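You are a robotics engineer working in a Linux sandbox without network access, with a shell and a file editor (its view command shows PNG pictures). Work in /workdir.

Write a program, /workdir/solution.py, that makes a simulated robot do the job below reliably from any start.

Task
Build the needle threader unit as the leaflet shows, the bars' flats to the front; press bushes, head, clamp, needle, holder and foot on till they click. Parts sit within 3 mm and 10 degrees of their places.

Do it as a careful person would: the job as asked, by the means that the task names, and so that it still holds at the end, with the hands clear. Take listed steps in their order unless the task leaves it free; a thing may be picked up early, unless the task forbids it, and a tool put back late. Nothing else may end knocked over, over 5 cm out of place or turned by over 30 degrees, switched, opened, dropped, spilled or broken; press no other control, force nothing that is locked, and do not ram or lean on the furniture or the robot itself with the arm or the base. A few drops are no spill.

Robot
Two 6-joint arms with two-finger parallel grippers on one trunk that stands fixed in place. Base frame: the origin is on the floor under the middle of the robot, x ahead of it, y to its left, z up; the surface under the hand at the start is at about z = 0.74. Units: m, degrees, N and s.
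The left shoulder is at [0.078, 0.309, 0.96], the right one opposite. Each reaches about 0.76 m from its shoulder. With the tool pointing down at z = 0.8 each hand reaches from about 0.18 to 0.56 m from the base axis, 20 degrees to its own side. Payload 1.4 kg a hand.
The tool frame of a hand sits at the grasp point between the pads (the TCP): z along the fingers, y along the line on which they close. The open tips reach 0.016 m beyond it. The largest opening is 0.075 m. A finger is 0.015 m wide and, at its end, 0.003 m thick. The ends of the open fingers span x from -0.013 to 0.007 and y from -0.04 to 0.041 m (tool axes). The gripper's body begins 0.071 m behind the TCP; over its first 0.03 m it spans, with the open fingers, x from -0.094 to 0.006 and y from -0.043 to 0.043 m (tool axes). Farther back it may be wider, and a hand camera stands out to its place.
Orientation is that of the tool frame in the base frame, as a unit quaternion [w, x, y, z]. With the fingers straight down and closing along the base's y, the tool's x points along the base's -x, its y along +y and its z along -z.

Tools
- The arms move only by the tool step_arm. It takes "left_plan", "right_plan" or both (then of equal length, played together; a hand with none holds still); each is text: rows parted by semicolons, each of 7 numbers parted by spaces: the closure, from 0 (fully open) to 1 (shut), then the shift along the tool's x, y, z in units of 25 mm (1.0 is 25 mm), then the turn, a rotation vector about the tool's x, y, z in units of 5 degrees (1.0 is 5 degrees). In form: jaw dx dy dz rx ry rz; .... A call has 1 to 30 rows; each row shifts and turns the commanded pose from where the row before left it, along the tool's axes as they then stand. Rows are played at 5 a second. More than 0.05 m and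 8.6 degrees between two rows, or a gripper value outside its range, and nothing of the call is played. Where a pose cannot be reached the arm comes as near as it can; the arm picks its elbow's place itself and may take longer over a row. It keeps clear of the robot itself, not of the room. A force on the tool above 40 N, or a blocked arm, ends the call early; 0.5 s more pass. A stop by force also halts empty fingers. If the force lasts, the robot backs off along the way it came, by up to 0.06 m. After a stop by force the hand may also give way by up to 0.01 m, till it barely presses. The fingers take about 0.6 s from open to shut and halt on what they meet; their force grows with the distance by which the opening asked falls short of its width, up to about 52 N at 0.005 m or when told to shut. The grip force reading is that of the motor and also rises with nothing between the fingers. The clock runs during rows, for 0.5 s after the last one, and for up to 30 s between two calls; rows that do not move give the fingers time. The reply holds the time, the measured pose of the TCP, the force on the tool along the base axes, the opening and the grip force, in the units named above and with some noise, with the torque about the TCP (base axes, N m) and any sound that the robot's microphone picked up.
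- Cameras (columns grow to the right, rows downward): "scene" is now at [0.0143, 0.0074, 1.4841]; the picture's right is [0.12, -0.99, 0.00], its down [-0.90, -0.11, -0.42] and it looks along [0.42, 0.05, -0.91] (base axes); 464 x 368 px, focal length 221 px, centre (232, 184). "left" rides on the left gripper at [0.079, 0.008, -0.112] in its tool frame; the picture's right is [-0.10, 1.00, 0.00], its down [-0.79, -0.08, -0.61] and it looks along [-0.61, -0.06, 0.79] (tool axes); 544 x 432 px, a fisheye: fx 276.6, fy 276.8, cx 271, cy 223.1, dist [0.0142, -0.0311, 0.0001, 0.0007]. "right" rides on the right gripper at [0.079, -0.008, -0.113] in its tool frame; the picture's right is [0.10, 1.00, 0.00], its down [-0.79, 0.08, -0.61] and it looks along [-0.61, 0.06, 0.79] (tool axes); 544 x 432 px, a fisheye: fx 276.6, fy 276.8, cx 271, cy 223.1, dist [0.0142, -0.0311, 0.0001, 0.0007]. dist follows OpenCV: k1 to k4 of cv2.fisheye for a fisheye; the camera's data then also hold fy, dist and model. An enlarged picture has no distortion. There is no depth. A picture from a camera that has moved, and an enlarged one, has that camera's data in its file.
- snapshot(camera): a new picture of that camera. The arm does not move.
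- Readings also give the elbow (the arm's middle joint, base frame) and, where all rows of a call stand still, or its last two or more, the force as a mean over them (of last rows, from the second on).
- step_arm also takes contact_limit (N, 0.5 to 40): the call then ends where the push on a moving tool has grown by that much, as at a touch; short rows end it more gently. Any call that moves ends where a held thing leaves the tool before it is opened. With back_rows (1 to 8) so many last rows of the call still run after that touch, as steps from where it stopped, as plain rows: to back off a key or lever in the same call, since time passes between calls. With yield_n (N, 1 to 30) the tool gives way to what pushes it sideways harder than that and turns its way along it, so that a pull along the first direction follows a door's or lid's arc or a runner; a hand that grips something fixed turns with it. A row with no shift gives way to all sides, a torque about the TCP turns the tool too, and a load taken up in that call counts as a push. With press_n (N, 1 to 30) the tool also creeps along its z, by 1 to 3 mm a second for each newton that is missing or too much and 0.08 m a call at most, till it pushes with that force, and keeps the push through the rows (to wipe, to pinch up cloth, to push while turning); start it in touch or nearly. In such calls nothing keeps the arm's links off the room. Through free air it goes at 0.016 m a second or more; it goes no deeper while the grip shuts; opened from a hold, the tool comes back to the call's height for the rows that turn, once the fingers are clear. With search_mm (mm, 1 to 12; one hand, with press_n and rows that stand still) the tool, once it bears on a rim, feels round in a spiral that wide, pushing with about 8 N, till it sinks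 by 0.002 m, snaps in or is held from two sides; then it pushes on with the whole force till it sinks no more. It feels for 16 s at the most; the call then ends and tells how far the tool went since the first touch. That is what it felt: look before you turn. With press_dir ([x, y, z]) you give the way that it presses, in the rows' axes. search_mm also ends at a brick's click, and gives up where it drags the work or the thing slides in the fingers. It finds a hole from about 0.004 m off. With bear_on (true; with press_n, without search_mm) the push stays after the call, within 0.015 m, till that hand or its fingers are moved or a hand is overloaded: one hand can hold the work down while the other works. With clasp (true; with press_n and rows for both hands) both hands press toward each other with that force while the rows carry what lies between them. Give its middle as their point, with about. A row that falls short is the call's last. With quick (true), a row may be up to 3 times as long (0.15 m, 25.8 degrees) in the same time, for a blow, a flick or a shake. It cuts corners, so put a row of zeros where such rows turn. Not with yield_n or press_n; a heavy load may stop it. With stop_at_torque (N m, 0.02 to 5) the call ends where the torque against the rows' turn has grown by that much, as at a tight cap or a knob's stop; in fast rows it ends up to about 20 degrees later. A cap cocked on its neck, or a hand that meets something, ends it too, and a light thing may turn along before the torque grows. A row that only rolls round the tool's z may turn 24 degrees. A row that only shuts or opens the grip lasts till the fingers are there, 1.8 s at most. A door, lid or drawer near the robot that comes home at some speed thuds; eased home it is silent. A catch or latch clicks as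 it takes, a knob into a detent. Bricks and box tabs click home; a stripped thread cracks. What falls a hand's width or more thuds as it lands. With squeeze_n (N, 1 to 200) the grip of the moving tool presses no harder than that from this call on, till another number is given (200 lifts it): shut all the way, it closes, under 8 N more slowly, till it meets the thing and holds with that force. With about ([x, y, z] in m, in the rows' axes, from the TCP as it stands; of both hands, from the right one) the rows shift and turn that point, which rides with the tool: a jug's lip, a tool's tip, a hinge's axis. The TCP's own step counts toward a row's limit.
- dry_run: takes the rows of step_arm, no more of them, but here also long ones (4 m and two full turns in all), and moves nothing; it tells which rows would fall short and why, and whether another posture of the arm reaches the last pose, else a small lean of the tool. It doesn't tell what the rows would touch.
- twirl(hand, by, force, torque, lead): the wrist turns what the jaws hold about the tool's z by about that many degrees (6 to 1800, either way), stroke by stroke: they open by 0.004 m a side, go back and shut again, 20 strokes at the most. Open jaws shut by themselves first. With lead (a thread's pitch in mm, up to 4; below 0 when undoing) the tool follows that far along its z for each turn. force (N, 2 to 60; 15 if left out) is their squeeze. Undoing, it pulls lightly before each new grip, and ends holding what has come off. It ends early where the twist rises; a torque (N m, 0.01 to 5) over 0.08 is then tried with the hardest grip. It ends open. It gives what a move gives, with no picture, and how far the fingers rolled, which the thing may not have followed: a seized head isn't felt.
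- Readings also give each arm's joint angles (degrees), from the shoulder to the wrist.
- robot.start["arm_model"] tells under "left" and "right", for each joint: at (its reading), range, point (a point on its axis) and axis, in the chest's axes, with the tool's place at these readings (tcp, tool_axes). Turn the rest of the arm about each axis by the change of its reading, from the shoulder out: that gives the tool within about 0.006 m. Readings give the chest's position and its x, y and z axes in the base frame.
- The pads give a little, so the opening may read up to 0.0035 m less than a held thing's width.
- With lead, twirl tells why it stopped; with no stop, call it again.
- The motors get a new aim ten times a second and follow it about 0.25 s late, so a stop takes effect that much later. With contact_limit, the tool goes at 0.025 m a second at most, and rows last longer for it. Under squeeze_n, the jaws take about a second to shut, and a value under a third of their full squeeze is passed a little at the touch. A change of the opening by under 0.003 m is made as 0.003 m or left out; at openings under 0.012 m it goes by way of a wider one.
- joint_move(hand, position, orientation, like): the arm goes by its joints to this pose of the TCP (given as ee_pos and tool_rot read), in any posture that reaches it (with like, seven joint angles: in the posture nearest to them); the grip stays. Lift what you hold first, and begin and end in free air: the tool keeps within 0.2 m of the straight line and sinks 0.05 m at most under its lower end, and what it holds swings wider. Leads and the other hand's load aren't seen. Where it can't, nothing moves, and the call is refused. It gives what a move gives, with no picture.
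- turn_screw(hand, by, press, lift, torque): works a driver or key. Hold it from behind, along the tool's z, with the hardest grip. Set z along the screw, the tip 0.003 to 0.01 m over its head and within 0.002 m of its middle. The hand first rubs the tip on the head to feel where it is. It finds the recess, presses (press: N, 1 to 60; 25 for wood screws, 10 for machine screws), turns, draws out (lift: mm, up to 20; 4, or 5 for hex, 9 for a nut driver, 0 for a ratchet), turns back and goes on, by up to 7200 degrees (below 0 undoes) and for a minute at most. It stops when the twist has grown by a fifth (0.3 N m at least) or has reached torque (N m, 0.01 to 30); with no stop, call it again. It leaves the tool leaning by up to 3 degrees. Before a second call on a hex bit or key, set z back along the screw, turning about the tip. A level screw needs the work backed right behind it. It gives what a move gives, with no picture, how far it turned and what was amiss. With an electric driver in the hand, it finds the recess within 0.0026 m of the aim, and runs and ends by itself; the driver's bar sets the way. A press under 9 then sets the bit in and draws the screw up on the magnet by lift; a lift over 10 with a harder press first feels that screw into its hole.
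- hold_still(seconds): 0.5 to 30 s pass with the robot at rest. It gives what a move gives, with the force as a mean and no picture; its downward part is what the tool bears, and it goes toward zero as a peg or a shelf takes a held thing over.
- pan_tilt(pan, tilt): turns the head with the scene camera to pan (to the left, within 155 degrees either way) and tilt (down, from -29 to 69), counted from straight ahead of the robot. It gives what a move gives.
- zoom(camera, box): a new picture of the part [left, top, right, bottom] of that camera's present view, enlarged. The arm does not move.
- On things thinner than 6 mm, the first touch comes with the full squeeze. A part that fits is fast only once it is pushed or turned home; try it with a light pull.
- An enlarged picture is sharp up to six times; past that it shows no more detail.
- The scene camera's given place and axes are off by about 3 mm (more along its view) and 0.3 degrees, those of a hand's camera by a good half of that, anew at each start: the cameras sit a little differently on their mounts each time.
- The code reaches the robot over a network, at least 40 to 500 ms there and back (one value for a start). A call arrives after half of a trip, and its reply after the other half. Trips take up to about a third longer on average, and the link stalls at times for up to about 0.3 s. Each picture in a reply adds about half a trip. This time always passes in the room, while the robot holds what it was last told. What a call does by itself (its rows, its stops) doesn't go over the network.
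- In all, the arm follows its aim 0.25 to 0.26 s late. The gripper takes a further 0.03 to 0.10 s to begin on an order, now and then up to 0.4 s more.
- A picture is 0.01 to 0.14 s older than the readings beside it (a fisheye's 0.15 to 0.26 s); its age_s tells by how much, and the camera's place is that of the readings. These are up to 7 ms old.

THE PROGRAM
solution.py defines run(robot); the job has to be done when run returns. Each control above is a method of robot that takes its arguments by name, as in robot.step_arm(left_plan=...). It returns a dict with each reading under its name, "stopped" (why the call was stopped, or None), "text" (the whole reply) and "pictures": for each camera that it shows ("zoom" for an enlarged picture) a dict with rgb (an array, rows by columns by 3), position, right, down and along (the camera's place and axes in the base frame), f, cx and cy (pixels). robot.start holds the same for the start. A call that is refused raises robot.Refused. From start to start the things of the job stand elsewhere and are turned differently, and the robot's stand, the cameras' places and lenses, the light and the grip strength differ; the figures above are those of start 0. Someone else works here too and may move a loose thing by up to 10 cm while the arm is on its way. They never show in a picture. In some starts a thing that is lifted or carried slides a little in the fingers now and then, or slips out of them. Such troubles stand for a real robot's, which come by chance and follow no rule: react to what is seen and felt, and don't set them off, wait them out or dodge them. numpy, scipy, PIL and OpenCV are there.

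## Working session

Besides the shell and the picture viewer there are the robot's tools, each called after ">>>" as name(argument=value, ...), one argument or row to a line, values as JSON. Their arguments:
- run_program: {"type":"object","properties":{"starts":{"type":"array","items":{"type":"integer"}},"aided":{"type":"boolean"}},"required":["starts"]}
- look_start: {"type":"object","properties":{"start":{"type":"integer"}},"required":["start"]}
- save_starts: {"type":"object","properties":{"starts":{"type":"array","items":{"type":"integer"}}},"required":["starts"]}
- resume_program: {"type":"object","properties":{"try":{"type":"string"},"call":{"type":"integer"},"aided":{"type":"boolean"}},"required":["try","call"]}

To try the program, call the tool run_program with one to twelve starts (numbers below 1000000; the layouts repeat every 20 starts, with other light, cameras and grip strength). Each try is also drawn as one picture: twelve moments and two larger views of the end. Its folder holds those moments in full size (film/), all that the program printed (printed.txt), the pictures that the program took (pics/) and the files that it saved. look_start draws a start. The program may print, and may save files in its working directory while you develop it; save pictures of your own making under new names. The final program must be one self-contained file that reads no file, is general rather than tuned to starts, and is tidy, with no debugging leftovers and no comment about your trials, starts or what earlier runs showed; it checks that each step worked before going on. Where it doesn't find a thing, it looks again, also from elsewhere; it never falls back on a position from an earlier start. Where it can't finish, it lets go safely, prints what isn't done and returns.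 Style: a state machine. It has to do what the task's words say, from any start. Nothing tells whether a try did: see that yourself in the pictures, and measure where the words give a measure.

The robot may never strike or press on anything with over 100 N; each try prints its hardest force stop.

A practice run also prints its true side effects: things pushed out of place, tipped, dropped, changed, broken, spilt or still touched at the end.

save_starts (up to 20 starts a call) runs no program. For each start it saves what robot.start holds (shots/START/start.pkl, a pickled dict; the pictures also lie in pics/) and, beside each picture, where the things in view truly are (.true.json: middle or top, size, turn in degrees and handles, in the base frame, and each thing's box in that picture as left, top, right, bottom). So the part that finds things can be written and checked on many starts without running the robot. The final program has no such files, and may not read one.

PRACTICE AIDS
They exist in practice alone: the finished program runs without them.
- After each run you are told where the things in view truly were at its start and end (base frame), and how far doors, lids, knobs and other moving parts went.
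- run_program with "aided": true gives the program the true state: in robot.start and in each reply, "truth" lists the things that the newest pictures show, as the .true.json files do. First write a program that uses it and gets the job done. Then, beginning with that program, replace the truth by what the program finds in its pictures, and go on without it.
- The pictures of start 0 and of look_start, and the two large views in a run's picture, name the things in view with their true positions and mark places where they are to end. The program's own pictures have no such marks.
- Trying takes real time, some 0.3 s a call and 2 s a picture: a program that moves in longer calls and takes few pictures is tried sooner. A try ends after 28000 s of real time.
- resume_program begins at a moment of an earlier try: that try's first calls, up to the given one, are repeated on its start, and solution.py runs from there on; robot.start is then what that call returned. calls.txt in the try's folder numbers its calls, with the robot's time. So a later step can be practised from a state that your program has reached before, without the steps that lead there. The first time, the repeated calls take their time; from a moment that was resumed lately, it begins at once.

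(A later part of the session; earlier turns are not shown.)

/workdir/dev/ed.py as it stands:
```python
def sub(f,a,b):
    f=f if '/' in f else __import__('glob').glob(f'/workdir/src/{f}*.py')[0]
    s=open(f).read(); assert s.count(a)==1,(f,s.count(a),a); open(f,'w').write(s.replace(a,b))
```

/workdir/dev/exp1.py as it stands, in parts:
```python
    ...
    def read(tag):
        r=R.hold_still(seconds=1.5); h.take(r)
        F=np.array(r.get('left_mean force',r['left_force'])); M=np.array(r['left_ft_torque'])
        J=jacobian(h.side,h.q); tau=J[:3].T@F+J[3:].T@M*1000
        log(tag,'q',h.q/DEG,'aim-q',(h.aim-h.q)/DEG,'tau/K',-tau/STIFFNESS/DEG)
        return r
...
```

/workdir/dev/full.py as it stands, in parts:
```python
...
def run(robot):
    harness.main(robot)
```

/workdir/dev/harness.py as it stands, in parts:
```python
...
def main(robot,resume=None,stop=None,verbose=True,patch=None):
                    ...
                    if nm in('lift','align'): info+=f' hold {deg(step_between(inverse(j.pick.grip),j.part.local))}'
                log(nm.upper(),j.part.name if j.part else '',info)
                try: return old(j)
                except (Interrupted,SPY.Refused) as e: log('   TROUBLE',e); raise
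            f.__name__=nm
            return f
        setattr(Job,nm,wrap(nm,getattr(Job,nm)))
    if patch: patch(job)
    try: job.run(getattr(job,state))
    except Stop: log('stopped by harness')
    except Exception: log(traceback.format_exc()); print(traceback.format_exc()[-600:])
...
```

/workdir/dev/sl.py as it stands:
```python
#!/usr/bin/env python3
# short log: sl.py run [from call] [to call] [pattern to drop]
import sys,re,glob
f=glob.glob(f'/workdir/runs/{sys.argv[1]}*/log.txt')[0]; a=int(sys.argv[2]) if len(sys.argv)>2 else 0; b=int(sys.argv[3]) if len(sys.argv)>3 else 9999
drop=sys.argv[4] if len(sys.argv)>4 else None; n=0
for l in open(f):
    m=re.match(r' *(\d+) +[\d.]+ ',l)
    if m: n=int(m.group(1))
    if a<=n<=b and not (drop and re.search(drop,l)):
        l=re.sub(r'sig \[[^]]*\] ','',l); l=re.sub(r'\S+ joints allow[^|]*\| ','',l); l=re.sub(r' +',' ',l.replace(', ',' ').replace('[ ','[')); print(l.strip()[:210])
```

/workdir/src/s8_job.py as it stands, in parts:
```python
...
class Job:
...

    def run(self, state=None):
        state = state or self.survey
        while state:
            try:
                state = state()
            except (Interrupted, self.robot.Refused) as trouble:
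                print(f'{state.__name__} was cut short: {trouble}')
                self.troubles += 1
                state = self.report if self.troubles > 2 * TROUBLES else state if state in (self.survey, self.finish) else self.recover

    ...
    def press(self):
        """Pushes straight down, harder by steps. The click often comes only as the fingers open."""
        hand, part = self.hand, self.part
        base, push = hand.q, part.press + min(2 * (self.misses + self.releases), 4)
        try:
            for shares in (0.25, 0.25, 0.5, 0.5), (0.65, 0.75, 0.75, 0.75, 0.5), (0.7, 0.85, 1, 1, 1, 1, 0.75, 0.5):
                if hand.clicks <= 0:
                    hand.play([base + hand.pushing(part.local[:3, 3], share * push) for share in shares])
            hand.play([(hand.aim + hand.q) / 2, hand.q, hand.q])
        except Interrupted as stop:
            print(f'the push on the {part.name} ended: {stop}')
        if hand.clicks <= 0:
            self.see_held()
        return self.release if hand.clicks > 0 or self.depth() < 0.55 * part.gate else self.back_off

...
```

View /tmp/a.png

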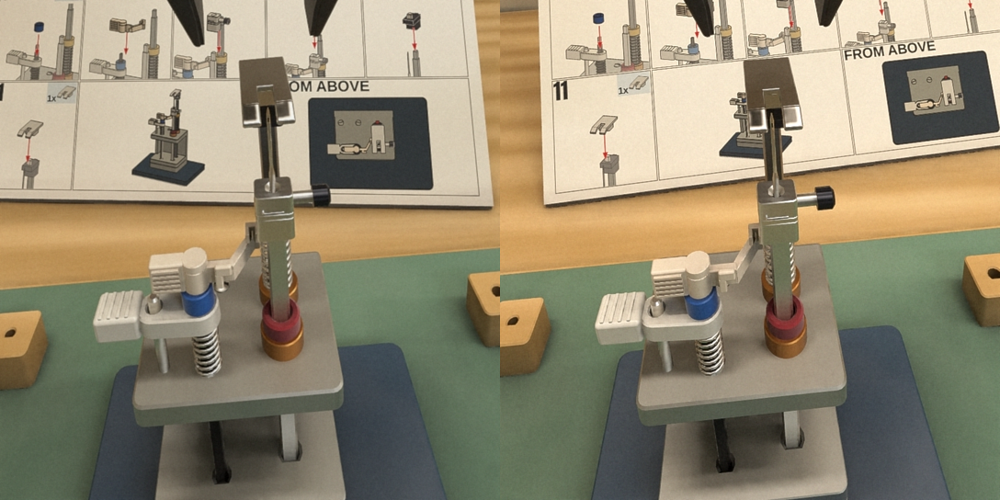

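```bash
cd /workdir; python3 dev/sl.py 052_start488 505 545 'nudge|alt' | cut -c1-200; echo ....; python3 dev/sl.py 052_start488 660 700 'nudge|alt' | cut -c1-200
```

```text
506 1113.8 fit W all 0.54/2003 part 0.61/54 left [-0.1 -0.4 -0.2 0.1 -0.3 -0.2] presser b [-0.1 0.2 1.6] needle ba [-0.2 0.5 0.8] shaft [-0.0 -0.0 0.7]
506 1113.8 true stop collar [-0.3 0. -0.1] yaw 0/-0 tilt 0/0
507 1113.8 fit Z all 0.74/309 part 0.79/83 left [-0.1 0.2 0.1 0.0 0.2 0.0]
507 1113.8 true stop collar [-0.3 0. -0.1] yaw 0/-0 tilt 0/0
# real 1379
507 1113.8 GRASP stop collar
508 1118.6 slide 21 miss [-0.18 -0.2 1.06 0.18 -0.18 0.02] F [0. 0.2 0.6] gap 25.2
508 1118.6 settle [-0.1 -0.1 1.1 0.2 -0.2 0. ] 0 -> [-0.1 -0.1 1.1 0.2 -0.2 0. ]
509 1121.5 slide 13 miss [-2.17 -1.79 -0.25 0.05 0.26 -0.14] F [-1.5 0.3 0.5] gap 25.2
510 1123.1 settle [-2.2 -1.8 -0.3 0. 0.3 -0.1] 1 -> [0.1 -0.4 0.6 0.1 -0.3 1. ]
511 1123.1 fit Z all 0.71/244 part 0.72/100 left [-0.1 -0.3 -0.1 -0.1 0.0 0.1]
511 1123.1 true stop collar [-0.3 0. -0.1] yaw 0/-0 tilt 0/0
512 1125.5 settle [0.1 0.4 0.7 0. -0.3 1. ] 1 -> [-0.5 0.6 -0. -0.2 -0. 1.5]
514 1128.0 fit Z all 0.71/255 part 0.71/79 left [0.0 0.4 0.1 -0.0 -0.0 -0.1] stop coll [0.0 -0.0 0.0 0.1 0.0 0.0]
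514 1128.0 true stop collar [-0.3 0. -0.1] yaw 0/-0 tilt 0/0
514 1128.0 LIFT stop collar gap 9.6 off [ 8.03 208.98 -117.79] tilt [0.03 -0.08] yaw 0.0 hold [-0.59 0.1 0.23 -0.12 -0.03 1.35]
515 1132.0 slide 21 miss [-0.62 -0.72 -1.16 0.03 0.24 0.01] F [-0.7 -0.1 -1. ] gap 9.6
# real 1403
515 1132.0 CARRY stop collar gap 9.6 off [ 8.72 209.69 -95.63] tilt [-0.21 -0.05] yaw -0.0
517 1138.3 fit W all 0.51/2371 part 0.51/52 left [0.3 -1.0 -0.0 -0.1 0.0 0.1] stop coll [0.0 0.1 -0.1 -0.0 0.1 0.0] presser b [0.0 0.2 -0.4] needle ba [-0.1 0.0 -0.7] shaft [-0.2 0.1 0.6]
517 1138.3 true stop collar [0.4 0.1 0.3] yaw -30/-30 tilt 0/0
518 1138.3 fit Z all 0.43/2067 part 0.65/76 left [-0.1 -0.2 0.2 -0.0 0.1 -0.0] stop coll [-0.0 -0.0 0.0 -0.1 0.0 0.0] presser b [-0.2 0.0 -2.0] needle ba [0.1 0.1 -1.7] shaft [-0.1 0.1 1.2]
518 1138.3 true stop collar [0.5 0.5 -0.6] yaw -30/-30 tilt 0/0
# real 1420
518 1138.3 ALIGN stop collar gap 9.6 off [-1.58 0.5 30.71] tilt [0.41 -0.15] yaw -29.9 hold [-0.6 0.06 0.27 -0.21 -0.03 1.35]
519 1143.0 slide 8 miss [1.08 -0.36 0.93 -0.1 -0.15 -0.05] F [0.8 -0.5 1.8] gap 9.6
521 1146.0 settle [1. -0.3 -0.1 -0.1 -0.2 -0. ] 2 -> [0.2 0. -0.2 -0.7 0.5 0.6]
522 1146.0 fit Z all 0.43/2044 part 0.58/81 left [0.3 2.2 -0.6 -0.1 -0.0 -0.1] stop coll [-0.1 -0.1 0.0 -0.0 -0.0 0.0] presser b [0.2 0.3 -1.7] needle ba [0.2 0.1 -1.7] shaft [-0.1 0.1 1.2]
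522 1146.0 true stop collar [0.6 -0.3 -0.3] yaw -30/-30 tilt 1/1
524 1150.2 settle [-0.7 -1.5 -0.4 -0.7 0.6 0.4] 2 -> [-0.5 -0.2 -1.1 0.1 0.3 0.9]
525 1150.2 fit Z all 0.43/2001 part 0.66/79 left [-0.3 -1.4 -0.0 0.1 -0.0 0.2] stop coll [-0.1 -0.0 -0.0 -0.0 0.0 -0.0] presser b [0.2 0.3 -2.1] needle ba [0.2 0.0 -1.6] shaft [-0.1 0.1 1.2]
525 1150.2 true stop collar [1. -0.4 0.2] yaw -31/-31 tilt 0/0
528 1155.9 settle [0.7 1.4 -0.9 0. 0.2 1.1] 3 -> [-0.2 -0.2 -1.2 -0.5 0.6 0.2]
529 1155.9 fit Z all 0.44/2065 part 0.64/81 left [0.4 1.2 -0.2 -0.0 -0.0 -0.1] stop coll [-0.0 0.0 -0.0 0.0 0.0 -0.0] presser b [0.2 0.3 -2.1] needle ba [0.2 0.0 -1.6] shaft [-0.1 0.1 1.5]
529 1155.9 true stop collar [0.4 0.3 -0.6] yaw -30/-30 tilt 1/1
534 1164.7 settle [-0.8 -1. -0.7 -0.6 0.5 0. ] 5 -> [-0.2 0.5 -0.4 0.6 0. -0. ]
535 1164.7 fit Z all 0.44/2008 part 0.61/80 left [-0.6 -1.9 0.5 0.1 0.0 0.1] stop coll [-0.0 -0.0 -0.0 -0.0 -0.1 -0.0] presser b [0.2 0.4 -2.6] needle ba [0.1 0.0 -1.4] shaft [-0.1 0.1 1.1]
535 1164.7 true stop collar [1. -0.2 0. ] yaw -29/-30 tilt 1/1
535 1164.7 ENGAGE stop collar gap 9.6 off [-0.01 -2.88 22.07] tilt [0.02 0.63] yaw -30.1
536 1167.4 push depth 18.1 xy [-0.4 -2.8] tilt [0.4 0.5] M [0.03 0.03 -0.01] F [-1.9 1.8 1.4]
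537 1169.2 push depth 18.1 xy [-0.2 -2.8] tilt [0.4 0.5] M [0.04 0.02 -0.01] F [-2. 0.8 3.6]
538 1171.0 push depth 18.1 xy [-0.5 -3.4] tilt [0.3 0.4] M [0.02 0.04 -0.01] F [-2.5 2. 2.6]
539 1174.5 wiggle 0.5 depth 18.1 -> 17.9 [0.23 -0.18 -0.12] F [-3.3 2.5 3.5]
540 1178.1 wiggle 1.2 depth 17.9 -> 18.0 [0.53 -0.3 0.03] F [-3. 0.8 2.9]
541 1181.6 wiggle 2 depth 18.0 -> 17.9 [0.89 0.22 -0.12] F [-3.9 1.8 1.6]
541 1181.6 BACK_OFF stop collar gap 9.6 off [2.01 -4.38 17.49] tilt [0.25 0.88] yaw -30.2
541 1181.6 LIFT stop collar gap 9.6 off [2.01 -4.38 17.49] tilt [0.25 0.88] yaw -30.2 hold [0.12 -0.17 -0.17 -0.14 -0.08 1.33]
542 1184.5 slide 15 miss [1.01 1.13 -0.45 -0.09 -0.08 0.13] F [2.1 -1.6 1.1] gap 9.6
# real 1532
542 1184.5 CARRY stop collar gap 9.6 off [0.97 -5.49 32.94] tilt [0.34 0.78] yaw -30.4
544 1186.7 fit W all 0.51/2370 part 0.53/49 left [0.3 0.6 0.0 -0.0 0.0 -0.0] presser b [0.3 0.4 -0.5] needle ba [0.0 -0.0 -0.5] shaft [-0.1 0.1 0.9]
544 1186.7 true stop collar [0.5 0.8 -0.2] yaw -29/-30 tilt 0/0
545 1186.7 fit Z all 0.45/2098 part 0.72/73 left [-0.1 -0.2 0.4 0.0 0.1 -0.0] stop coll [0.0 0.1 0.1 -0.0 0.0 0.0] presser b [-0.0 0.2 -2.2] needle ba [0.1 0.1 -1.4] shaft [-0.1 0.2 1.6]
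545 1186.7 true stop collar [0.4 1. -0.1] yaw -29/-30 tilt 0/0
# real 1543
545 1186.7 ALIGN stop collar gap 9.6 off [0.57 -0.98 31.17] tilt [0.21 -0.05] yaw -30.1 hold [0.12 -0.11 -0.07 -0.18 -0.06 1.33]
....
660 1413.7 fit Z all 0.37/2113 part 0.56/141 right [0.2 -0.2 -0.1 0.0 0.0 -0.0] clamp [-0.1 -0.1 -0.0 -0.4 -0.0 0.1] presser b [-0.0 0.2 -1.8] needle ba [-0.0 0.1 -2.1] shaft [0.0 -0.9 -2.9]
660 1413.7 true clamp [1.1 -0. -0.4] yaw -1/0 tilt 0/0
# real 2074
660 1413.7 ALIGN clamp gap 24.9 off [-0.14 -1.02 19.5 ] tilt [0.16 0.21] yaw 0.2 hold [-1.5 0.26 0.43 -0.08 0.92 1.16]
661 1418.2 slide 6 miss [-1.23 0.06 -3.18 -0.17 0.29 0.06] F [0.3 0.6 1. ] gap 24.9
666 1425.9 settle [-1.4 -0. -4.2 -0.2 0.3 0.1] 5 -> [0.3 -0.5 0.2 -0.1 0.4 0. ]
667 1425.9 fit Z all 0.36/2175 part 0.58/145 right [-0.8 -1.6 0.9 0.1 0.0 0.1] clamp [0.0 -0.1 0.0 -0.2 -0.0 -0.0] presser b [-0.0 0.3 -1.1] needle ba [-0.0 0.1 -2.8] shaft [0.1 -0.9 -2.8]
667 1425.9 true clamp [0.6 -0.4 -0.1] yaw -1/-0 tilt 1/0
678 1444.0 settle [-0.9 0.7 0.7 -0.3 0.4 0.1] 11 -> [-0.5 0. -2. 0.2 -0.2 -1.7]
679 1444.0 fit Z all 0.35/2179 part 0.52/147 right [0.8 1.2 -0.7 -0.1 0.0 -0.1] clamp [-0.0 0.1 0.0 0.1 -0.1 0.6] presser b [0.0 0.3 -2.6] needle ba [-0.1 -0.7 -1.0] shaft [0.0 -0.9 -2.9]
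679 1444.0 true clamp [0.4 -0.6 -0.3] yaw 1/3 tilt 0/0
685 1454.4 settle [-1.7 -1.2 -1.5 -0.1 -0.1 -2.6] 6 -> [-0.1 -0.1 0.8 -0.3 -0.5 -1.5]
686 1454.4 fit Z all 0.36/2215 part 0.59/160 right [0.0 -0.1 0.1 0.0 -0.0 -0.0] clamp [0.0 -0.1 0.0 0.0 -0.1 -0.0] presser b [0.0 0.3 -1.5] needle ba [-0.0 0.1 -2.4] shaft [0.1 -0.9 -2.8]
686 1454.4 true clamp [0.9 -0.2 -0.7] yaw 0/1 tilt 0/1
690 1461.7 settle [1.6 -0.1 1.1 -0.2 -0.6 -0.9] 4 -> [-0.2 0.2 -0.6 -0.3 0.2 0.2]
691 1461.7 fit Z all 0.36/2183 part 0.58/145 right [-0.2 -0.6 0.5 0.0 0.0 0.1] clamp [-0.0 -0.1 0.0 -0.1 -0.1 -0.1] presser b [-0.0 0.3 -1.4] needle ba [0.0 0.1 -2.7] shaft [0.1 -0.9 -2.5]
691 1461.7 true clamp [0.6 -0.4 0. ] yaw -1/-0 tilt 1/0
691 1461.7 ENGAGE clamp gap 24.9 off [1.51 -0.58 13.16] tilt [-0.17 -0.18] yaw -0.2
692 1464.6 push depth 9.2 xy [0.5 -0.3] tilt [0.2 0.1] M [0.03 0.02 0.01] F [-1.3 -1.3 1.1]
693 1466.3 push depth 9.2 xy [0.3 0.1] tilt [0.2 0.1] M [0.01 0.07 0.01] F [-1.3 -1.2 1.9]
694 1468.1 push depth 9.1 xy [0.9 -0.2] tilt [0.2 0.1] M [0.01 0.06 0.01] F [-2.5 -3.6 2.7]
695 1471.6 wiggle 0.5 depth 9.1 -> 9.0 [0.83 0.08 -0.09] F [-5.5 -3.4 1.2]
696 1475.1 wiggle 1.2 depth 9.0 -> 9.2 [2.41 1.21 0.13] F [-2.4 -1.6 2.5]
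697 1478.7 wiggle 2 depth 9.2 -> 9.1 [1.22 -0.62 -0.06] F [0. -0.7 3.8]
697 1478.7 BACK_OFF clamp gap 24.9 off [7.58 0.47 8.5 ] tilt [-0.77 -0.04] yaw -0.7
697 1478.7 LIFT clamp gap 24.9 off [7.58 0.47 8.5 ] tilt [-0.77 -0.04] yaw -0.7 hold [0.21 0.48 -0.21 0.22 0.84 0.99]
698 1481.7 slide 15 miss [-0.3 0.3 0.42 0.04 -0.16 0.01] F [0.4 0.9 -0.6] gap 24.9
# real 2212
698 1481.7 CARRY clamp gap 24.9 off [7.82 0.16 23.05] tilt [-0.61 -0. ] yaw -0.8
700 1483.8 fit W all 0.45/2095 part 0.33/119 right [-0.2 0.1 0.0 0.0 -0.0 0.0] presser b [-0.0 0.2 -0.5] needle ba [-0.3 0.1 0.3] shaft [0.0 -0.7 -1.8]
700 1483.8 true clamp [-1.1 -0.7 0.8] yaw -1/-0 tilt 0/0
```

```bash
cd /workdir; python3 dev/sl.py 052_start481 128 192 'nudge|alt|fit|settle' | cut -c1-200
```

```text
130 248.0 true front bush [-0.2 -0.2 -0.1] yaw 72/-46 tilt 1/1
133 251.6 true front bush [0.5 -0. -0.2] yaw 72/-46 tilt 1/1
135 255.1 ENGAGE front bush gap 15.0 off [1.27 -0.41 13.87] tilt [-0.15 -0.57] yaw -45.7
136 256.7 push depth 8.2 xy [-0.6 -0.3] tilt [0.5 -1.1] M [-0.01 0.04 -0.01] F [-1.5 0.9 2.2]
137 258.3 push depth 8.1 xy [-0.4 -0.3] tilt [0.5 -1.1] M [0.01 0.02 0. ] F [0. 1.2 3.1]
138 259.8 push depth 8.1 xy [-0.3 -0.3] tilt [0.5 -1.1] M [-0.02 0.03 0. ] F [-1.4 1.8 3.6]
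139 263.2 wiggle 0.5 depth 8.1 -> 1.8 [0.81 1. -6.26] F [-1. 1.3 0.6]
139 263.2 INSERT front bush gap 15.0 off [0.27 0.88 1.79] tilt [1.01 -1.52] yaw -45.7
140 265.6 slide 3 miss [-0.12 0.01 -2.68 -0.45 0.25 0.04] F [0.8 -0.5 2.9] gap 15.0
# real 339
140 265.6 PRESS front bush gap 15.0 off [0.25 0.22 1.68] tilt [-0.25 -0.45] yaw -45.0
141 267.2 push depth 1.3 xy [0.2 0.2] tilt [-0.3 -0.7] M [-0.05 0.01 -0.01] F [1. 1.1 10.7]
142 268.9 push depth 1.1 xy [0.4 0.5] tilt [-0.3 -0.6] M [-0.06 -0.05 0.04] F [0.2 -0.1 15.3]
143 271.3 !! step_arm None heard: snap
143 271.3 push depth 0.3 xy [0.9 1. ] tilt [-0.3 -0.7] M [-0.11 -0.39 0.01] F [-2.3 1.3 14.8]
144 272.9 !! step_arm None heard: pop
144 272.9 push depth 0.5 xy [0.6 1. ] tilt [-0.3 -0.7] M [-0.01 -0.14 0.01] F [-2.1 1. 4.3]
145 272.9 true front bush [0.5 -0.3 -0.1] yaw 73/-46 tilt 0/0
145 272.9 RELEASE front bush gap 15.0 off [-0.45 0.34 0.7 ] tilt [-0.11 -0.43] yaw -46.1
147 278.5 slide 35 miss [-0.87 1.48 1.58 0.21 0.16 0.18] F [1.9 -0.3 -0.9] gap 29.9
147 278.5 CHECK front bush
148 278.5 true front bush [-0. -0. 0.3] yaw 73/-46 tilt 0/0
# real 363
148 278.5 PLAN front bush
148 278.5 APPROACH front bush left (-15 20) (-15 20) at [401. 94. 838.]
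152 286.5 true front bush [-0. -0. 0.3] yaw 73/0 tilt 0/0
153 286.5 true front bush [-0. -0. 0.3] yaw 73/0 tilt 0/0
# real 375
153 286.5 GRASP front bush
154 290.5 slide 20 miss [-0.57 1.32 -2.02 0.24 0.17 -0.06] F [0.9 0.4 -0.2] gap 29.9
156 294.9 slide 15 miss [-1.02 -0.48 -0.68 -0.23 0.07 0.06] F [-0.4 0.3 1.3] gap 29.9
159 297.6 true front bush [-0. -0. 0.3] yaw 73/0 tilt 0/0
164 304.8 true front bush [-0.2 -0.1 0.5] yaw 72/0 tilt 0/0
164 304.8 INSERT front bush gap 14.6 off [0.22 0.04 1.13] tilt [-0.03 0.14] yaw -0.0
165 307.4 slide 2 miss [-0.28 0.51 -2.13 0.11 0.14 0.13] F [-0.1 0.3 2.7] gap 14.6
# real 397
165 307.4 PRESS front bush gap 14.6 off [0.35 -0.57 1.14] tilt [-0.14 0.11] yaw -0.1
166 309.0 push depth 1.0 xy [0.9 0.5] tilt [-0.2 0. ] M [0.01 -0.02 0.01] F [1.8 -0.3 13.5]
167 310.7 push depth 0.8 xy [0.6 0.2] tilt [-0.2 -0. ] M [-0.03 -0.1 0.01] F [-1. 0.9 16.8]
168 313.1 push depth 0.8 xy [0.7 0.3] tilt [-0.2 0. ] M [0. -0.11 0.02] F [-1.4 1. 16.3]
169 314.5 push depth 1.0 xy [1.3 1. ] tilt [-0.1 0.2] M [0.01 -0.05 0. ] F [-3.1 0.6 3.8]
170 314.5 true front bush [-0.1 -0.1 0.5] yaw 72/-0 tilt 0/0
170 314.5 RELEASE front bush gap 14.6 off [0.16 0.1 1.14] tilt [-0.16 0.25] yaw -0.1
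172 320.0 slide 35 miss [-0.43 0.28 -0.08 0.29 -0.08 -0.11] F [-0.6 -1.3 -0.4] gap 29.6
172 320.0 CHECK front bush
173 320.0 true front bush [-0. -0.2 0.3] yaw 72/0 tilt 0/0
# real 417
173 320.0 PLAN front bush
173 320.0 APPROACH front bush left (0 20) (0 20) at [401. 94. 838.]
177 328.2 true front bush [-0. -0.2 0.3] yaw 72/0 tilt 0/0
178 328.2 true front bush [-0. -0.2 0.3] yaw 72/0 tilt 0/0
# real 428
178 328.2 GRASP front bush
179 332.3 slide 22 miss [2.79 -2.07 3.02 -0.38 -0.66 -0.12] F [0.4 -0.2 -0.5] gap 29.6
181 336.5 slide 14 miss [-0.92 0.7 -0.89 0.01 0.13 0.1 ] F [-0.2 -0.7 -0.3] gap 29.6
183 337.9 true front bush [-0. -0.2 0.3] yaw 72/0 tilt 0/0
185 340.9 true front bush [-0.2 -0.1 0.5] yaw 72/-0 tilt 0/0
185 340.9 INSERT front bush gap 14.6 off [0.21 0.08 1.12] tilt [-0.09 -0.09] yaw -0.1
186 343.5 slide 2 miss [-1.15 -0.61 -1.94 -0.01 0.22 -0.13] F [-0.3 -0.7 2. ] gap 14.6
# real 446
186 343.5 PRESS front bush gap 14.6 off [1.27 0.62 0.95] tilt [-0.22 -0.01] yaw 0.1
187 345.1 push depth 1.1 xy [1.1 0.6] tilt [-0.2 -0.1] M [-0.01 -0.05 0. ] F [-0.6 0.8 12.7]
188 346.9 push depth 0.8 xy [0.9 0.3] tilt [-0.2 -0.1] M [-0.05 -0.06 0.05] F [-0.8 0.4 17.5]
189 349.3 !! step_arm None heard: snap
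189 349.3 push depth -0.1 xy [1.2 0.8] tilt [-0.2 -0.1] M [-0.04 -0.09 0.02] F [0.2 0.4 16.2]
190 350.7 push depth -0.2 xy [1.1 0.8] tilt [-0.1 0. ] M [-0.04 -0.09 0.03] F [-1.6 -0.4 1.2]
190 350.7 RELEASE front bush gap 14.6 off [1.14 0.84 -0.22] tilt [-0.09 0. ] yaw 0.2
192 355.6 slide 35 miss [-0.2 -0.64 0.26 0.07 -0.1 -0.25] F [0.7 0.1 0.2] gap 29.6
192 355.6 CHECK front bush
```

```bash
cd /workdir; cat /tmp/fp.py; python3 /tmp/fp.py 'front bush' | grep 052 | cut -c1-220;  python3 /tmp/fp.py 'rear bush' | grep 052 | cut -c1-220
```

```text
import glob,re,sys,numpy as np
part=sys.argv[1]; rows=[]
for run in sorted(glob.glob('/workdir/runs/03[6-9]_*')+glob.glob('/workdir/runs/04[0-9]_*')):
    try: L=open(run+'/log.txt').read().split('\n')
    except: continue
    cur=None; prev=''; k=0
    for l in L:
        m=re.match(r'\s*(\d+)\s+[\d.]+ ([A-Z_]+) (.*)',l)
        if m:
            n,st,rest=m.groups()
            if st=='APPROACH': ap=re.sub(r'.*(left|right) \(.*?\) (\(.*?\)).*',r'\1\2',rest)
            if cur and st!='PRESS': cur['end']=re.search(r'off \[(.*?)\]',rest).group(1).split()[2] if 'off' in rest else ''; rows.append(cur); cur=None
            if st=='PRESS' and rest.startswith(part): k+=1; cur=dict(run=run[-3:],k=k,ap=ap,prev=prev,info=re.sub(r' +',' ',rest[rest.index('off'):]),p=[],ok='')
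            prev=st
        if cur and 'push depth' in l:
            g=re.search(r'depth (\S+) xy \[(.*?)\] tilt \[(.*?)\] M \[(.*?)\] F \[(.*?)\]',l).groups(); cur['p'].append('%s@%.0f'%(g[0],float(g[4].split()[2])))
        if cur and 'heard' in l: cur['ok']=l.split('heard:')[1].strip()[:12]; cur['p'].append('!')
for r in sorted(rows,key=lambda r:bool(r['ok'])): print(r['run'],r['k'],r['ap'],r['prev'][:3],r['info'],*r['p'],'end',r['end'])
```

```bash
cd /workdir; sed -i "s#glob.glob('/workdir/runs/03\[6-9\]_\*')+glob.glob('/workdir/runs/04\[0-9\]_\*')#glob.glob('/workdir/runs/'+sys.argv[2]+'_*')#" /tmp/fp.py; for p in 'front bush' 'rear bush' foot; do echo $p; python3 /tmp/fp.py "$p" 052 | cut -c1-220; done; grep -h -A0 "gauge\|lengthen" runs/052_*/log.txt | head
```

```text
front bush
470 1 left(-30, 16) INS off [ 0.25 -0.2 3.35] tilt [-0.4 0.32] yaw -74.8 1.6@10 1.2@13 1.3@14 2.8@4 end 2.4
480 1 right(30, 12) INS off [-0.6 0.39 3.29] tilt [-0.14 0.03] yaw 0.3 2.8@11 2.6@13 2.5@15 2.9@4 end 3.1
480 2 right(30, 20) INS off [-0.14 0.23 1.28] tilt [ 0.21 -0.49] yaw -0.1 1.1@12 0.9@16 0.8@16 0.9@3 end 1.29
481 2 left(-15, 20) INS off [ 0.35 -0.57 1.14] tilt [-0.14 0.11] yaw -0.1 1.0@14 0.8@17 0.8@16 1.0@4 end 1.14
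487 1 left(-30, 25) INS off [ 0.28 -0.23 1.15] tilt [-0.27 0.18] yaw -14.9 -0.0@11 -0.3@14 -0.3@14 1.2@3 end 1.3
493 1 left(-30, 16) INS off [-0.1 0.22 2.96] tilt [-0.31 0.02] yaw -74.8 2.9@9 2.6@14 2.5@16 2.7@5 end 2.8
499 1 left(-30, 30) INS off [0.07 0.03 1.76] tilt [0.04 0.25] yaw -14.8 0.7@13 0.3@14 0.2@14 1.5@2 end 1.37
470 2 left(-15, 20) INS off [0.56 0.58 0.69] tilt [-0.05 0.11] yaw 0.1 -0.3@13 -0.3@15 ! -1.8@13 -0.2@2 end -0.2
480 3 right(15, 25) INS off [-0.3 -0.28 1.38] tilt [ 0.05 -0.46] yaw -0.1 1.2@13 0.9@17 ! -0.3@15 -0.4@1 end -0.38
481 1 left(-30, 20) INS off [0.25 0.22 1.68] tilt [-0.25 -0.45] yaw -45.0 1.3@11 1.1@15 ! 0.3@15 ! 0.5@4 end 0.7
481 3 left(0, 20) INS off [1.27 0.62 0.95] tilt [-0.22 -0.01] yaw 0.1 1.1@13 0.8@18 ! -0.1@16 -0.2@1 end -0.22
482 1 left(-30, 25) INS off [-0.7 -0.62 1.58] tilt [0.01 0.1 ] yaw -29.9 2.1@12 2.0@15 ! 0.6@14 0.4@2 end 0.44
483 1 right(15, 0) INS off [ 0.09 -0.13 0.99] tilt [-0.07 0.1 ] yaw 60.1 0.4@13 0.2@14 ! -0.7@13 0.2@-1 end 0.24
484 1 left(-30, 25) INS off [ 0.46 -0.12 1.1 ] tilt [-0.22 -0.07] yaw -30.2 -0.3@11 -0.6@15 ! -1.9@13 0.0@3 end 0.02
485 1 left(-30, 20) INS off [-0.56 -0.2 1.68] tilt [-0.12 -0.16] yaw -15.4 0.7@12 0.3@13 ! -0.6@12 0.4@0 end 0.42
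486 1 left(-30, 20) INS off [0.42 0.86 1.42] tilt [-0.07 0.24] yaw -179.9 0.9@12 0.7@14 ! -0.2@14 0.3@4 end 0.28
487 2 right(30, 25) INS off [0.2 0.29 1.02] tilt [-0.07 0.17] yaw 0.1 -0.5@11 -0.8@14 ! -1.9@14 0.0@1 end 0.04
488 1 left(-30, 35) ENG off [1.22 1.59 7.56] tilt [ 0.63 -0.47] yaw -14.1 0.8@9 0.5@13 ! -0.4@13 0.1@3 end 0.11
493 2 left(-15, 20) INS off [0.44 0.42 1.23] tilt [-0.07 0.01] yaw 0.2 1.1@12 0.9@16 ! -0.1@15 -0.1@1 end -0.08
499 2 left(-15, 20) INS off [0.23 0.36 1.38] tilt [-0.08 0.03] yaw 0.1 0.4@12 0.3@16 ! -0.8@16 0.2@2 end 0.16
rear bush
470 1 left(-30, 20) INS off [0.52 0.49 1.65] tilt [ 0.1 -0.01] yaw 0.2 0.2@13 -0.1@12 ! -1.1@13 0.4@1 end 0.38
480 1 left(-45, 20) INS off [0.73 0.35 1.75] tilt [-0.1 0.02] yaw 0.2 1.5@11 1.3@14 ! 0.2@14 0.7@0 end 0.69
481 1 left(-30, 12) INS off [-0.02 0.01 1.92] tilt [-0. -0.19] yaw -60.2 1.8@10 1.5@15 ! 0.4@14 0.4@1 end 0.35
482 1 left(-30, 25) INS off [0.08 0.53 1.28] tilt [-0.14 -0.23] yaw -30.3 2.1@11 1.9@13 ! 0.8@15 0.2@1 end 0.23
483 1 left(-45, 25) INS off [-0.17 -0.47 1.17] tilt [-0.03 0.24] yaw -29.8 1.0@12 0.7@15 ! -0.5@13 0.1@2 end 0.08
484 1 left(-15, 25) INS off [-0.14 -1.35 1.85] tilt [-0.34 0.1 ] yaw 29.9 -0.0@10 -0.1@14 ! -1.5@13 0.3@3 end 0.34
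485 1 left(-45, 20) INS off [-1.47 -1.06 1.57] tilt [0.05 0.16] yaw 45.3 0.1@13 0.0@15 ! -0.7@14 0.3@2 end 0.27
486 1 left(-30, 20) INS off [-0.39 -0.19 1.14] tilt [-0.08 -0.26] yaw 15.1 0.9@10 0.8@15 ! -0.3@15 -0.1@1 end -0.11
487 1 right(30, 25) INS off [-0.25 -0.37 1.42] tilt [0.06 0.4 ] yaw -30.1 -0.5@10 -0.4@12 ! -1.7@12 -0.1@0 end -0.11
488 1 right(30, 35) INS off [ 0.38 -0.32 1.76] tilt [0. 0.32] yaw -14.9 1.2@14 1.0@13 ! -0.1@14 0.2@2 end 0.21
493 1 left(-75, 50) INS off [ 0.12 -1.32 1.42] tilt [0.13 0.04] yaw -75.0 0.4@11 0.4@14 ! -0.6@13 0.3@1 end 0.27
499 1 left(-15, 25) INS off [ 0.18 -0.03 1.46] tilt [-0.18 -0.04] yaw -14.9 0.4@10 0.2@15 ! -0.6@14 0.4@2 end 0.44
foot
470 1 left(0, 42) INS off [-0.7 -0.91 0.69] tilt [-1.37 -0.82] yaw -0.0 -1.5@10 -1.9@10 -2.0@12 0.9@2 end 0.48
484 1 left(0, 47) INS off [-1.14 -0.24 0.03] tilt [-1.61 0.08] yaw 0.6 -1.7@10 -3.1@11 -3.1@11 0.5@3 end 0.57
470 2 left(0, 27) INS off [ 0.05 -0.51 0.71] tilt [-2.2 -0.24] yaw -0.5 -0.9@9 ! -2.4@12 -0.3@2 end -0.31
480 1 right(0, 10) INS off [-1.07 0.21 1.9 ] tilt [-2.65 -0.17] yaw 0.2 0.9@10 ! -0.3@12 0.2@3 end 0.23
481 1 left(0, 32) INS off [0.26 0.02 1.83] tilt [-2.71 0.19] yaw 0.2 0.9@11 ! -0.4@11 -0.2@1 end -0.18
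482 1 right(0, 47) INS off [-0.35 0.55 1.53] tilt [-2.51 0.29] yaw 0.1 -1.0@9 ! -2.2@11 -0.3@2 end -0.38
483 1 right(0, 14) INS off [-0.23 -0.45 1.73] tilt [-2.43 -0.23] yaw -0.0 0.4@8 -0.1@11 ! -1.0@10 -0.1@1 end -0.12
484 2 left(0, 37) INS off [-2.6 0.53 0.48] tilt [-2.59 0.45] yaw 0.1 -1.5@10 ! -2.6@13 -0.7@0 end -0.88
485 1 right(0, 32) INS off [-0.23 -0.72 1.51] tilt [-2.33 -0.46] yaw 0.0 -0.1@11 ! -1.1@11 0.2@0 end 0.16
486 1 left(0, 32) INS off [-1.38 -1.01 1.52] tilt [-2.29 0.24] yaw 0.0 0.1@10 ! -1.3@12 -0.3@1 end -0.36
487 1 right(0, 37) INS off [-1.12 -0.01 0.45] tilt [-1.48 1.25] yaw -0.1 -1.2@9 ! -2.3@12 -0.1@1 end -0.12
488 1 right(0, 47) INS off [-0.64 0.58 1.94] tilt [-2.65 -0.35] yaw 0.3 0.3@11 ! -1.0@11 -0.2@1 end -0.25
493 1 left(0, 18) INS off [-0.27 -0.49 1.67] tilt [-2.49 0.17] yaw -0.0 1.0@8 0.4@12 ! -0.4@11 -0.1@1 end -0.13
499 1 left(0, 37) INS off [-0.37 -0.84 2.01] tilt [-2.44 0.23] yaw -0.0 0.1@11 ! -0.9@12 0.2@1 end 0.19
```

```bash
cd /workdir; for p in 'front bush' 'rear bush'; do echo $p; python3 /tmp/fp.py "$p" 043 | cut -c1-200; done; grep -l "force stop\|ended:" runs/04*/printed.txt runs/03*/printed.txt 2>/dev/null | head; grep -h "push on the" runs/*/printed.txt | cut -c1-150 | sort | uniq -c | sort -rn | head
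```

```text
front bush
464 1 left(-15, 25) INS off [-0.55 -0.71 1.93] tilt [-0.05 -0.23] yaw -15.2 0.4@11 0.1@14 -0.0@13 1.8@5 end 1.87
467 1 right(15, 25) INS off [-1.22 0.39 1.44] tilt [-0.08 0.21] yaw -44.7 -0.1@11 -0.2@12 -0.6@14 1.2@3 end 1.44
470 1 left(-15, 20) INS off [0.82 1.66 2.51] tilt [-0.1 0.1] yaw 15.7 0.9@14 0.8@14 0.9@14 2.5@4 end 2.23
470 2 left(-15, 20) INS off [0.81 0.67 1.46] tilt [0.03 0.01] yaw 0.0 0.1@11 -0.1@13 -0.0@15 1.3@3 end 1.42
470 3 left(-15, 20) INS off [ 0.34 -0.03 1.2 ] tilt [-0.11 0.12] yaw 0.4 -0.2@14 -0.2@15 -0.1@16 1.3@3 end 1.41
470 4 left(-15, 20) INS off [0.81 0.83 1.93] tilt [-0.12 0.43] yaw 0.1 -0.1@13 -0.3@16 -0.4@14 1.3@2 end 1.54
470 5 left(-15, 20) INS off [-0.25 -0.56 1.23] tilt [-0.23 0.25] yaw 0.1 0.1@12 -0.1@17 -0.1@15 1.4@4 end 1.5
476 1 left(-15, 25) INS off [-0.26 -0.07 2.42] tilt [-0.22 -0.03] yaw 45.0 0.4@10 0.1@12 0.1@15 2.1@3 end 1.36
460 1 right(15, 12) INS off [-0.44 0.28 1.83] tilt [ 0.15 -0.21] yaw -15.0 1.5@12 1.3@15 ! 0.2@13 0.4@2 end 0.39
461 1 left(-15, 12) INS off [-1.13 -1.41 1.48] tilt [-0.21 0.09] yaw -45.1 1.3@10 1.2@14 ! 0.1@14 0.2@-0 end 0.17
463 1 left(-15, 25) INS off [-0.05 0.19 1.61] tilt [ 0.1 -0.14] yaw 0.0 0.9@12 0.8@15 ! -0.2@16 0.3@1 end 0.32
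464 2 left(-15, 25) INS off [0.01 0.06 0.87] tilt [-0.16 -0.02] yaw -0.2 -0.9@12 -1.1@15 ! -2.2@16 -0.0@2 end -0.03
467 2 right(15, 25) INS off [-0.79 1.14 1.5 ] tilt [ 0.04 -0.12] yaw 0.1 -0.1@12 -0.4@12 ! -1.5@13 0.2@0 end 0.18
468 1 left(-30, 35) INS off [0.48 0.93 1.85] tilt [-0.09 0.11] yaw -29.9 0.9@12 0.4@14 ! -0.2@13 0.8@4 end 0.78
472 1 left(-15, 30) INS off [-0.71 -1.18 1.55] tilt [-0.12 -0.1 ] yaw -0.3 1.0@13 0.7@14 ! -0.1@14 0.3@2 end 0.32
473 1 left(-15, 16) INS off [-0.31 -0.44 1.04] tilt [-0.01 -0.08] yaw -90.0 0.9@13 0.8@15 ! 0.0@15 -0.0@1 end -0.02
475 1 right(15, 20) INS off [-1. 1.41 1.33] tilt [ 0.09 -0.27] yaw 0.2 0.7@13 0.2@14 ! -0.9@12 0.4@1 end 0.44
476 2 right(15, 20) INS off [-0. 0.11 0.79] tilt [-0.06 -0.1 ] yaw -0.1 0.6@12 0.3@16 ! -0.6@15 -0.4@4 end -0.44
479 1 left(0, 30) INS off [0.58 1.11 1.09] tilt [-0.1 -0.08] yaw 14.9 -0.1@14 -0.4@14 ! -1.1@14 0.2@3 end 0.22
rear bush
470 1 left(-30, 20) INS off [-0.19 -1.41 1.44] tilt [-0.06 0.22] yaw -29.6 0.4@11 -0.2@14 -0.3@14 1.6@3 end 1.46
470 2 left(-30, 20) INS off [0.64 0.4 1.12] tilt [0.11 0.13] yaw 0.3 -0.1@12 -0.5@14 -0.6@15 1.0@4 end 1.3
470 3 left(-30, 20) INS off [ 0.04 -1.1 1.41] tilt [0.15 0.36] yaw -0.1 -0.3@12 -0.4@12 -0.2@17 0.9@3 end 1.55
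470 4 left(-30, 20) INS off [0.57 0.54 1.75] tilt [-0.15 0.08] yaw -0.0 -0.2@14 -0.3@15 -0.3@16 1.3@4 end 1.43
470 5 left(-30, 20) INS off [ 0.11 -0.14 1.52] tilt [0.08 0.1 ] yaw -0.1 -0.1@17 -0.2@15 -0.1@15 1.6@2 end 1.55
460 1 left(-45, 20) INS off [-0.16 -0.83 2.11] tilt [0.16 0.17] yaw 0.1 1.3@10 1.0@13 ! -0.0@12 0.5@0 end 0.48
461 1 left(-30, 20) INS off [-0.19 -0.41 1.06] tilt [-0.07 0.04] yaw -45.1 1.1@13 1.0@14 ! -0.1@14 -0.2@0 end -0.16
463 1 right(90, 0) INS off [ 0.43 -0.9 1.51] tilt [-0.04 -0.29] yaw 134.7 0.6@12 0.3@15 ! -0.7@13 0.5@2 end 0.51
464 1 left(-30, 25) INS off [ 0.49 -0.17 1.48] tilt [-0.07 -0.13] yaw 15.1 -0.6@12 -0.9@13 ! -1.8@12 0.1@1 end 0.05
467 1 left(-30, 25) INS off [-0. 0.22 1.25] tilt [0.09 0.37] yaw 15.1 0.1@12 -0.0@14 ! -1.2@14 0.4@2 end 0.37
468 1 left(-30, 35) INS off [-0.06 -0.05 1.35] tilt [-0.11 -0.04] yaw 0.1 0.6@12 0.3@13 ! -0.7@15 0.6@3 end 0.58
472 1 right(45, 25) INS off [-0.31 -0.12 1.01] tilt [ 0.07 -0.18] yaw -15.1 0.9@11 0.5@13 ! -0.8@11 -0.3@2 end -0.31
473 1 left(-75, 50) INS off [ 0.09 -0.08 1.44] tilt [0.7 0.26] yaw -74.9 0.6@12 0.3@13 ! -0.5@12 0.3@2 end 0.27
475 1 right(45, 20) INS off [-0.1 0.35 1.73] tilt [0.01 0.04] yaw -0.0 0.3@10 0.1@14 ! -0.6@14 0.3@3 end 0.26
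476 1 right(30, 20) INS off [-0.57 0.63 1.6 ] tilt [-0.01 -0.04] yaw -15.1 1.2@13 1.0@14 ! 0.0@14 0.5@0 end 0.51
479 1 left(-15, 25) INS off [-0.29 0.11 1.2 ] tilt [-0.14 -0.16] yaw -15.2 0.2@11 -0.0@14 ! -1.1@12 -0.0@2 end -0.04
runs/031_start208/printed.txt
runs/031_start218/printed.txt
runs/033_start208/printed.txt
runs/034_start208/printed.txt
runs/036_start316/printed.txt
      5 the push on the rear bush ended: stopped in row 4 (right hand): the arm was blocked; the commanded pose is now the measured one
      5 the push on the rear bush ended: stopped in row 3 (right hand): the arm was blocked; the commanded pose is now the measured one
      4 the push on the rear bush ended: stopped in row 1 (right hand): the arm was blocked; the commanded pose is now the measured one
      3 the push on the front bush ended: stopped in row 3 (right hand): the arm was blocked (hand on something outside); the commanded pose is now the measur
      2 the push on the front bush ended: stopped in row 4 (right hand): the arm was blocked (hand on something outside); the commanded pose is now the measur
      2 the push on the front bush ended: stopped in row 3 (left hand): the arm was blocked (hand on something outside); the commanded pose is now the measure
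      2 the push on the front bush ended: stopped in row 1 (right hand): the arm was blocked (hand on something outside); the commanded pose is now the measur
      1 the push on the rear bush ended: stopped in row 1 (right hand): the arm was blocked (hand on something outside); the commanded pose is now the measure
      1 the push on the front bush ended: stopped in row 8 (left hand): the force on the tool passed its limit at 40 N (the readings are from after the stop);
      1 the push on the front bush ended: stopped in row 4 (right hand): the arm was blocked; the commanded pose is now the measured one
```

```bash
cd /workdir/dev && python3 - <<'E'
from ed import sub
sub('s8','part.press + min(2 * (self.misses + self.releases), 4)','part.press + min(2 * (self.misses + self.releases), 6)')
sub('s8','''    def run(self, state=None):
        state = state or self.survey
''','''    def run(self):
        state = self.survey
''')
s=open('harness.py').read()
s=s.replace("    try: job.run(getattr(job,state))\n","    if resume: Job.survey=lambda j:getattr(j,state)\n    try: job.run()\n")
open('harness.py','w').write(s)
E
cd /workdir; cat src/s[0-9]*.py > /tmp/all.py; python3 - <<'E'
import re,ast,collections
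s=open('/tmp/all.py').read(); t=ast.parse(s)
words=collections.Counter(re.findall(r'[A-Za-z_]\w*',s))
for n in ast.walk(t):
    if isinstance(n,(ast.FunctionDef,ast.ClassDef)) and words[n.name]<2: print('unused',n.name)
    if isinstance(n,ast.Attribute) and isinstance(n.ctx,ast.Store) and not any(isinstance(m,ast.Attribute) and isinstance(m.ctx,ast.Load) and m.attr==n.attr for m in ast.walk(t)): print('attr never read',n.attr)
    if isinstance(n,ast.FunctionDef):
        st={m.id for m in ast.walk(n) if isinstance(m,ast.Name) and isinstance(m.ctx,ast.Store)}|{a.arg for a in n.args.args}
        ld={m.id for m in ast.walk(n) if isinstance(m,ast.Name) and isinstance(m.ctx,ast.Load)}
        if st-ld-{'_','self'}: print(n.name,'unused locals',st-ld)
for n in t.body:
    if isinstance(n,ast.Assign):
        for m in ast.walk(n.targets[0]):
            if isinstance(m,ast.Name) and words[m.id]<2: print('const',m.id)
L=s.split('\n'); print(len(L),[sum(len(l)>k for l in L) for k in (120,130,140,150,160)])
E
grep -n '.\{141,\}' src/s[0-9]*.py | cut -c1-260 | wc -l
```

```text
relay_picks unused locals {'_', 'bench'}
guess_board unused locals {'_', 'self', 'count'}
attr never read force
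1939 [113, 67, 35, 12, 5]
35
```

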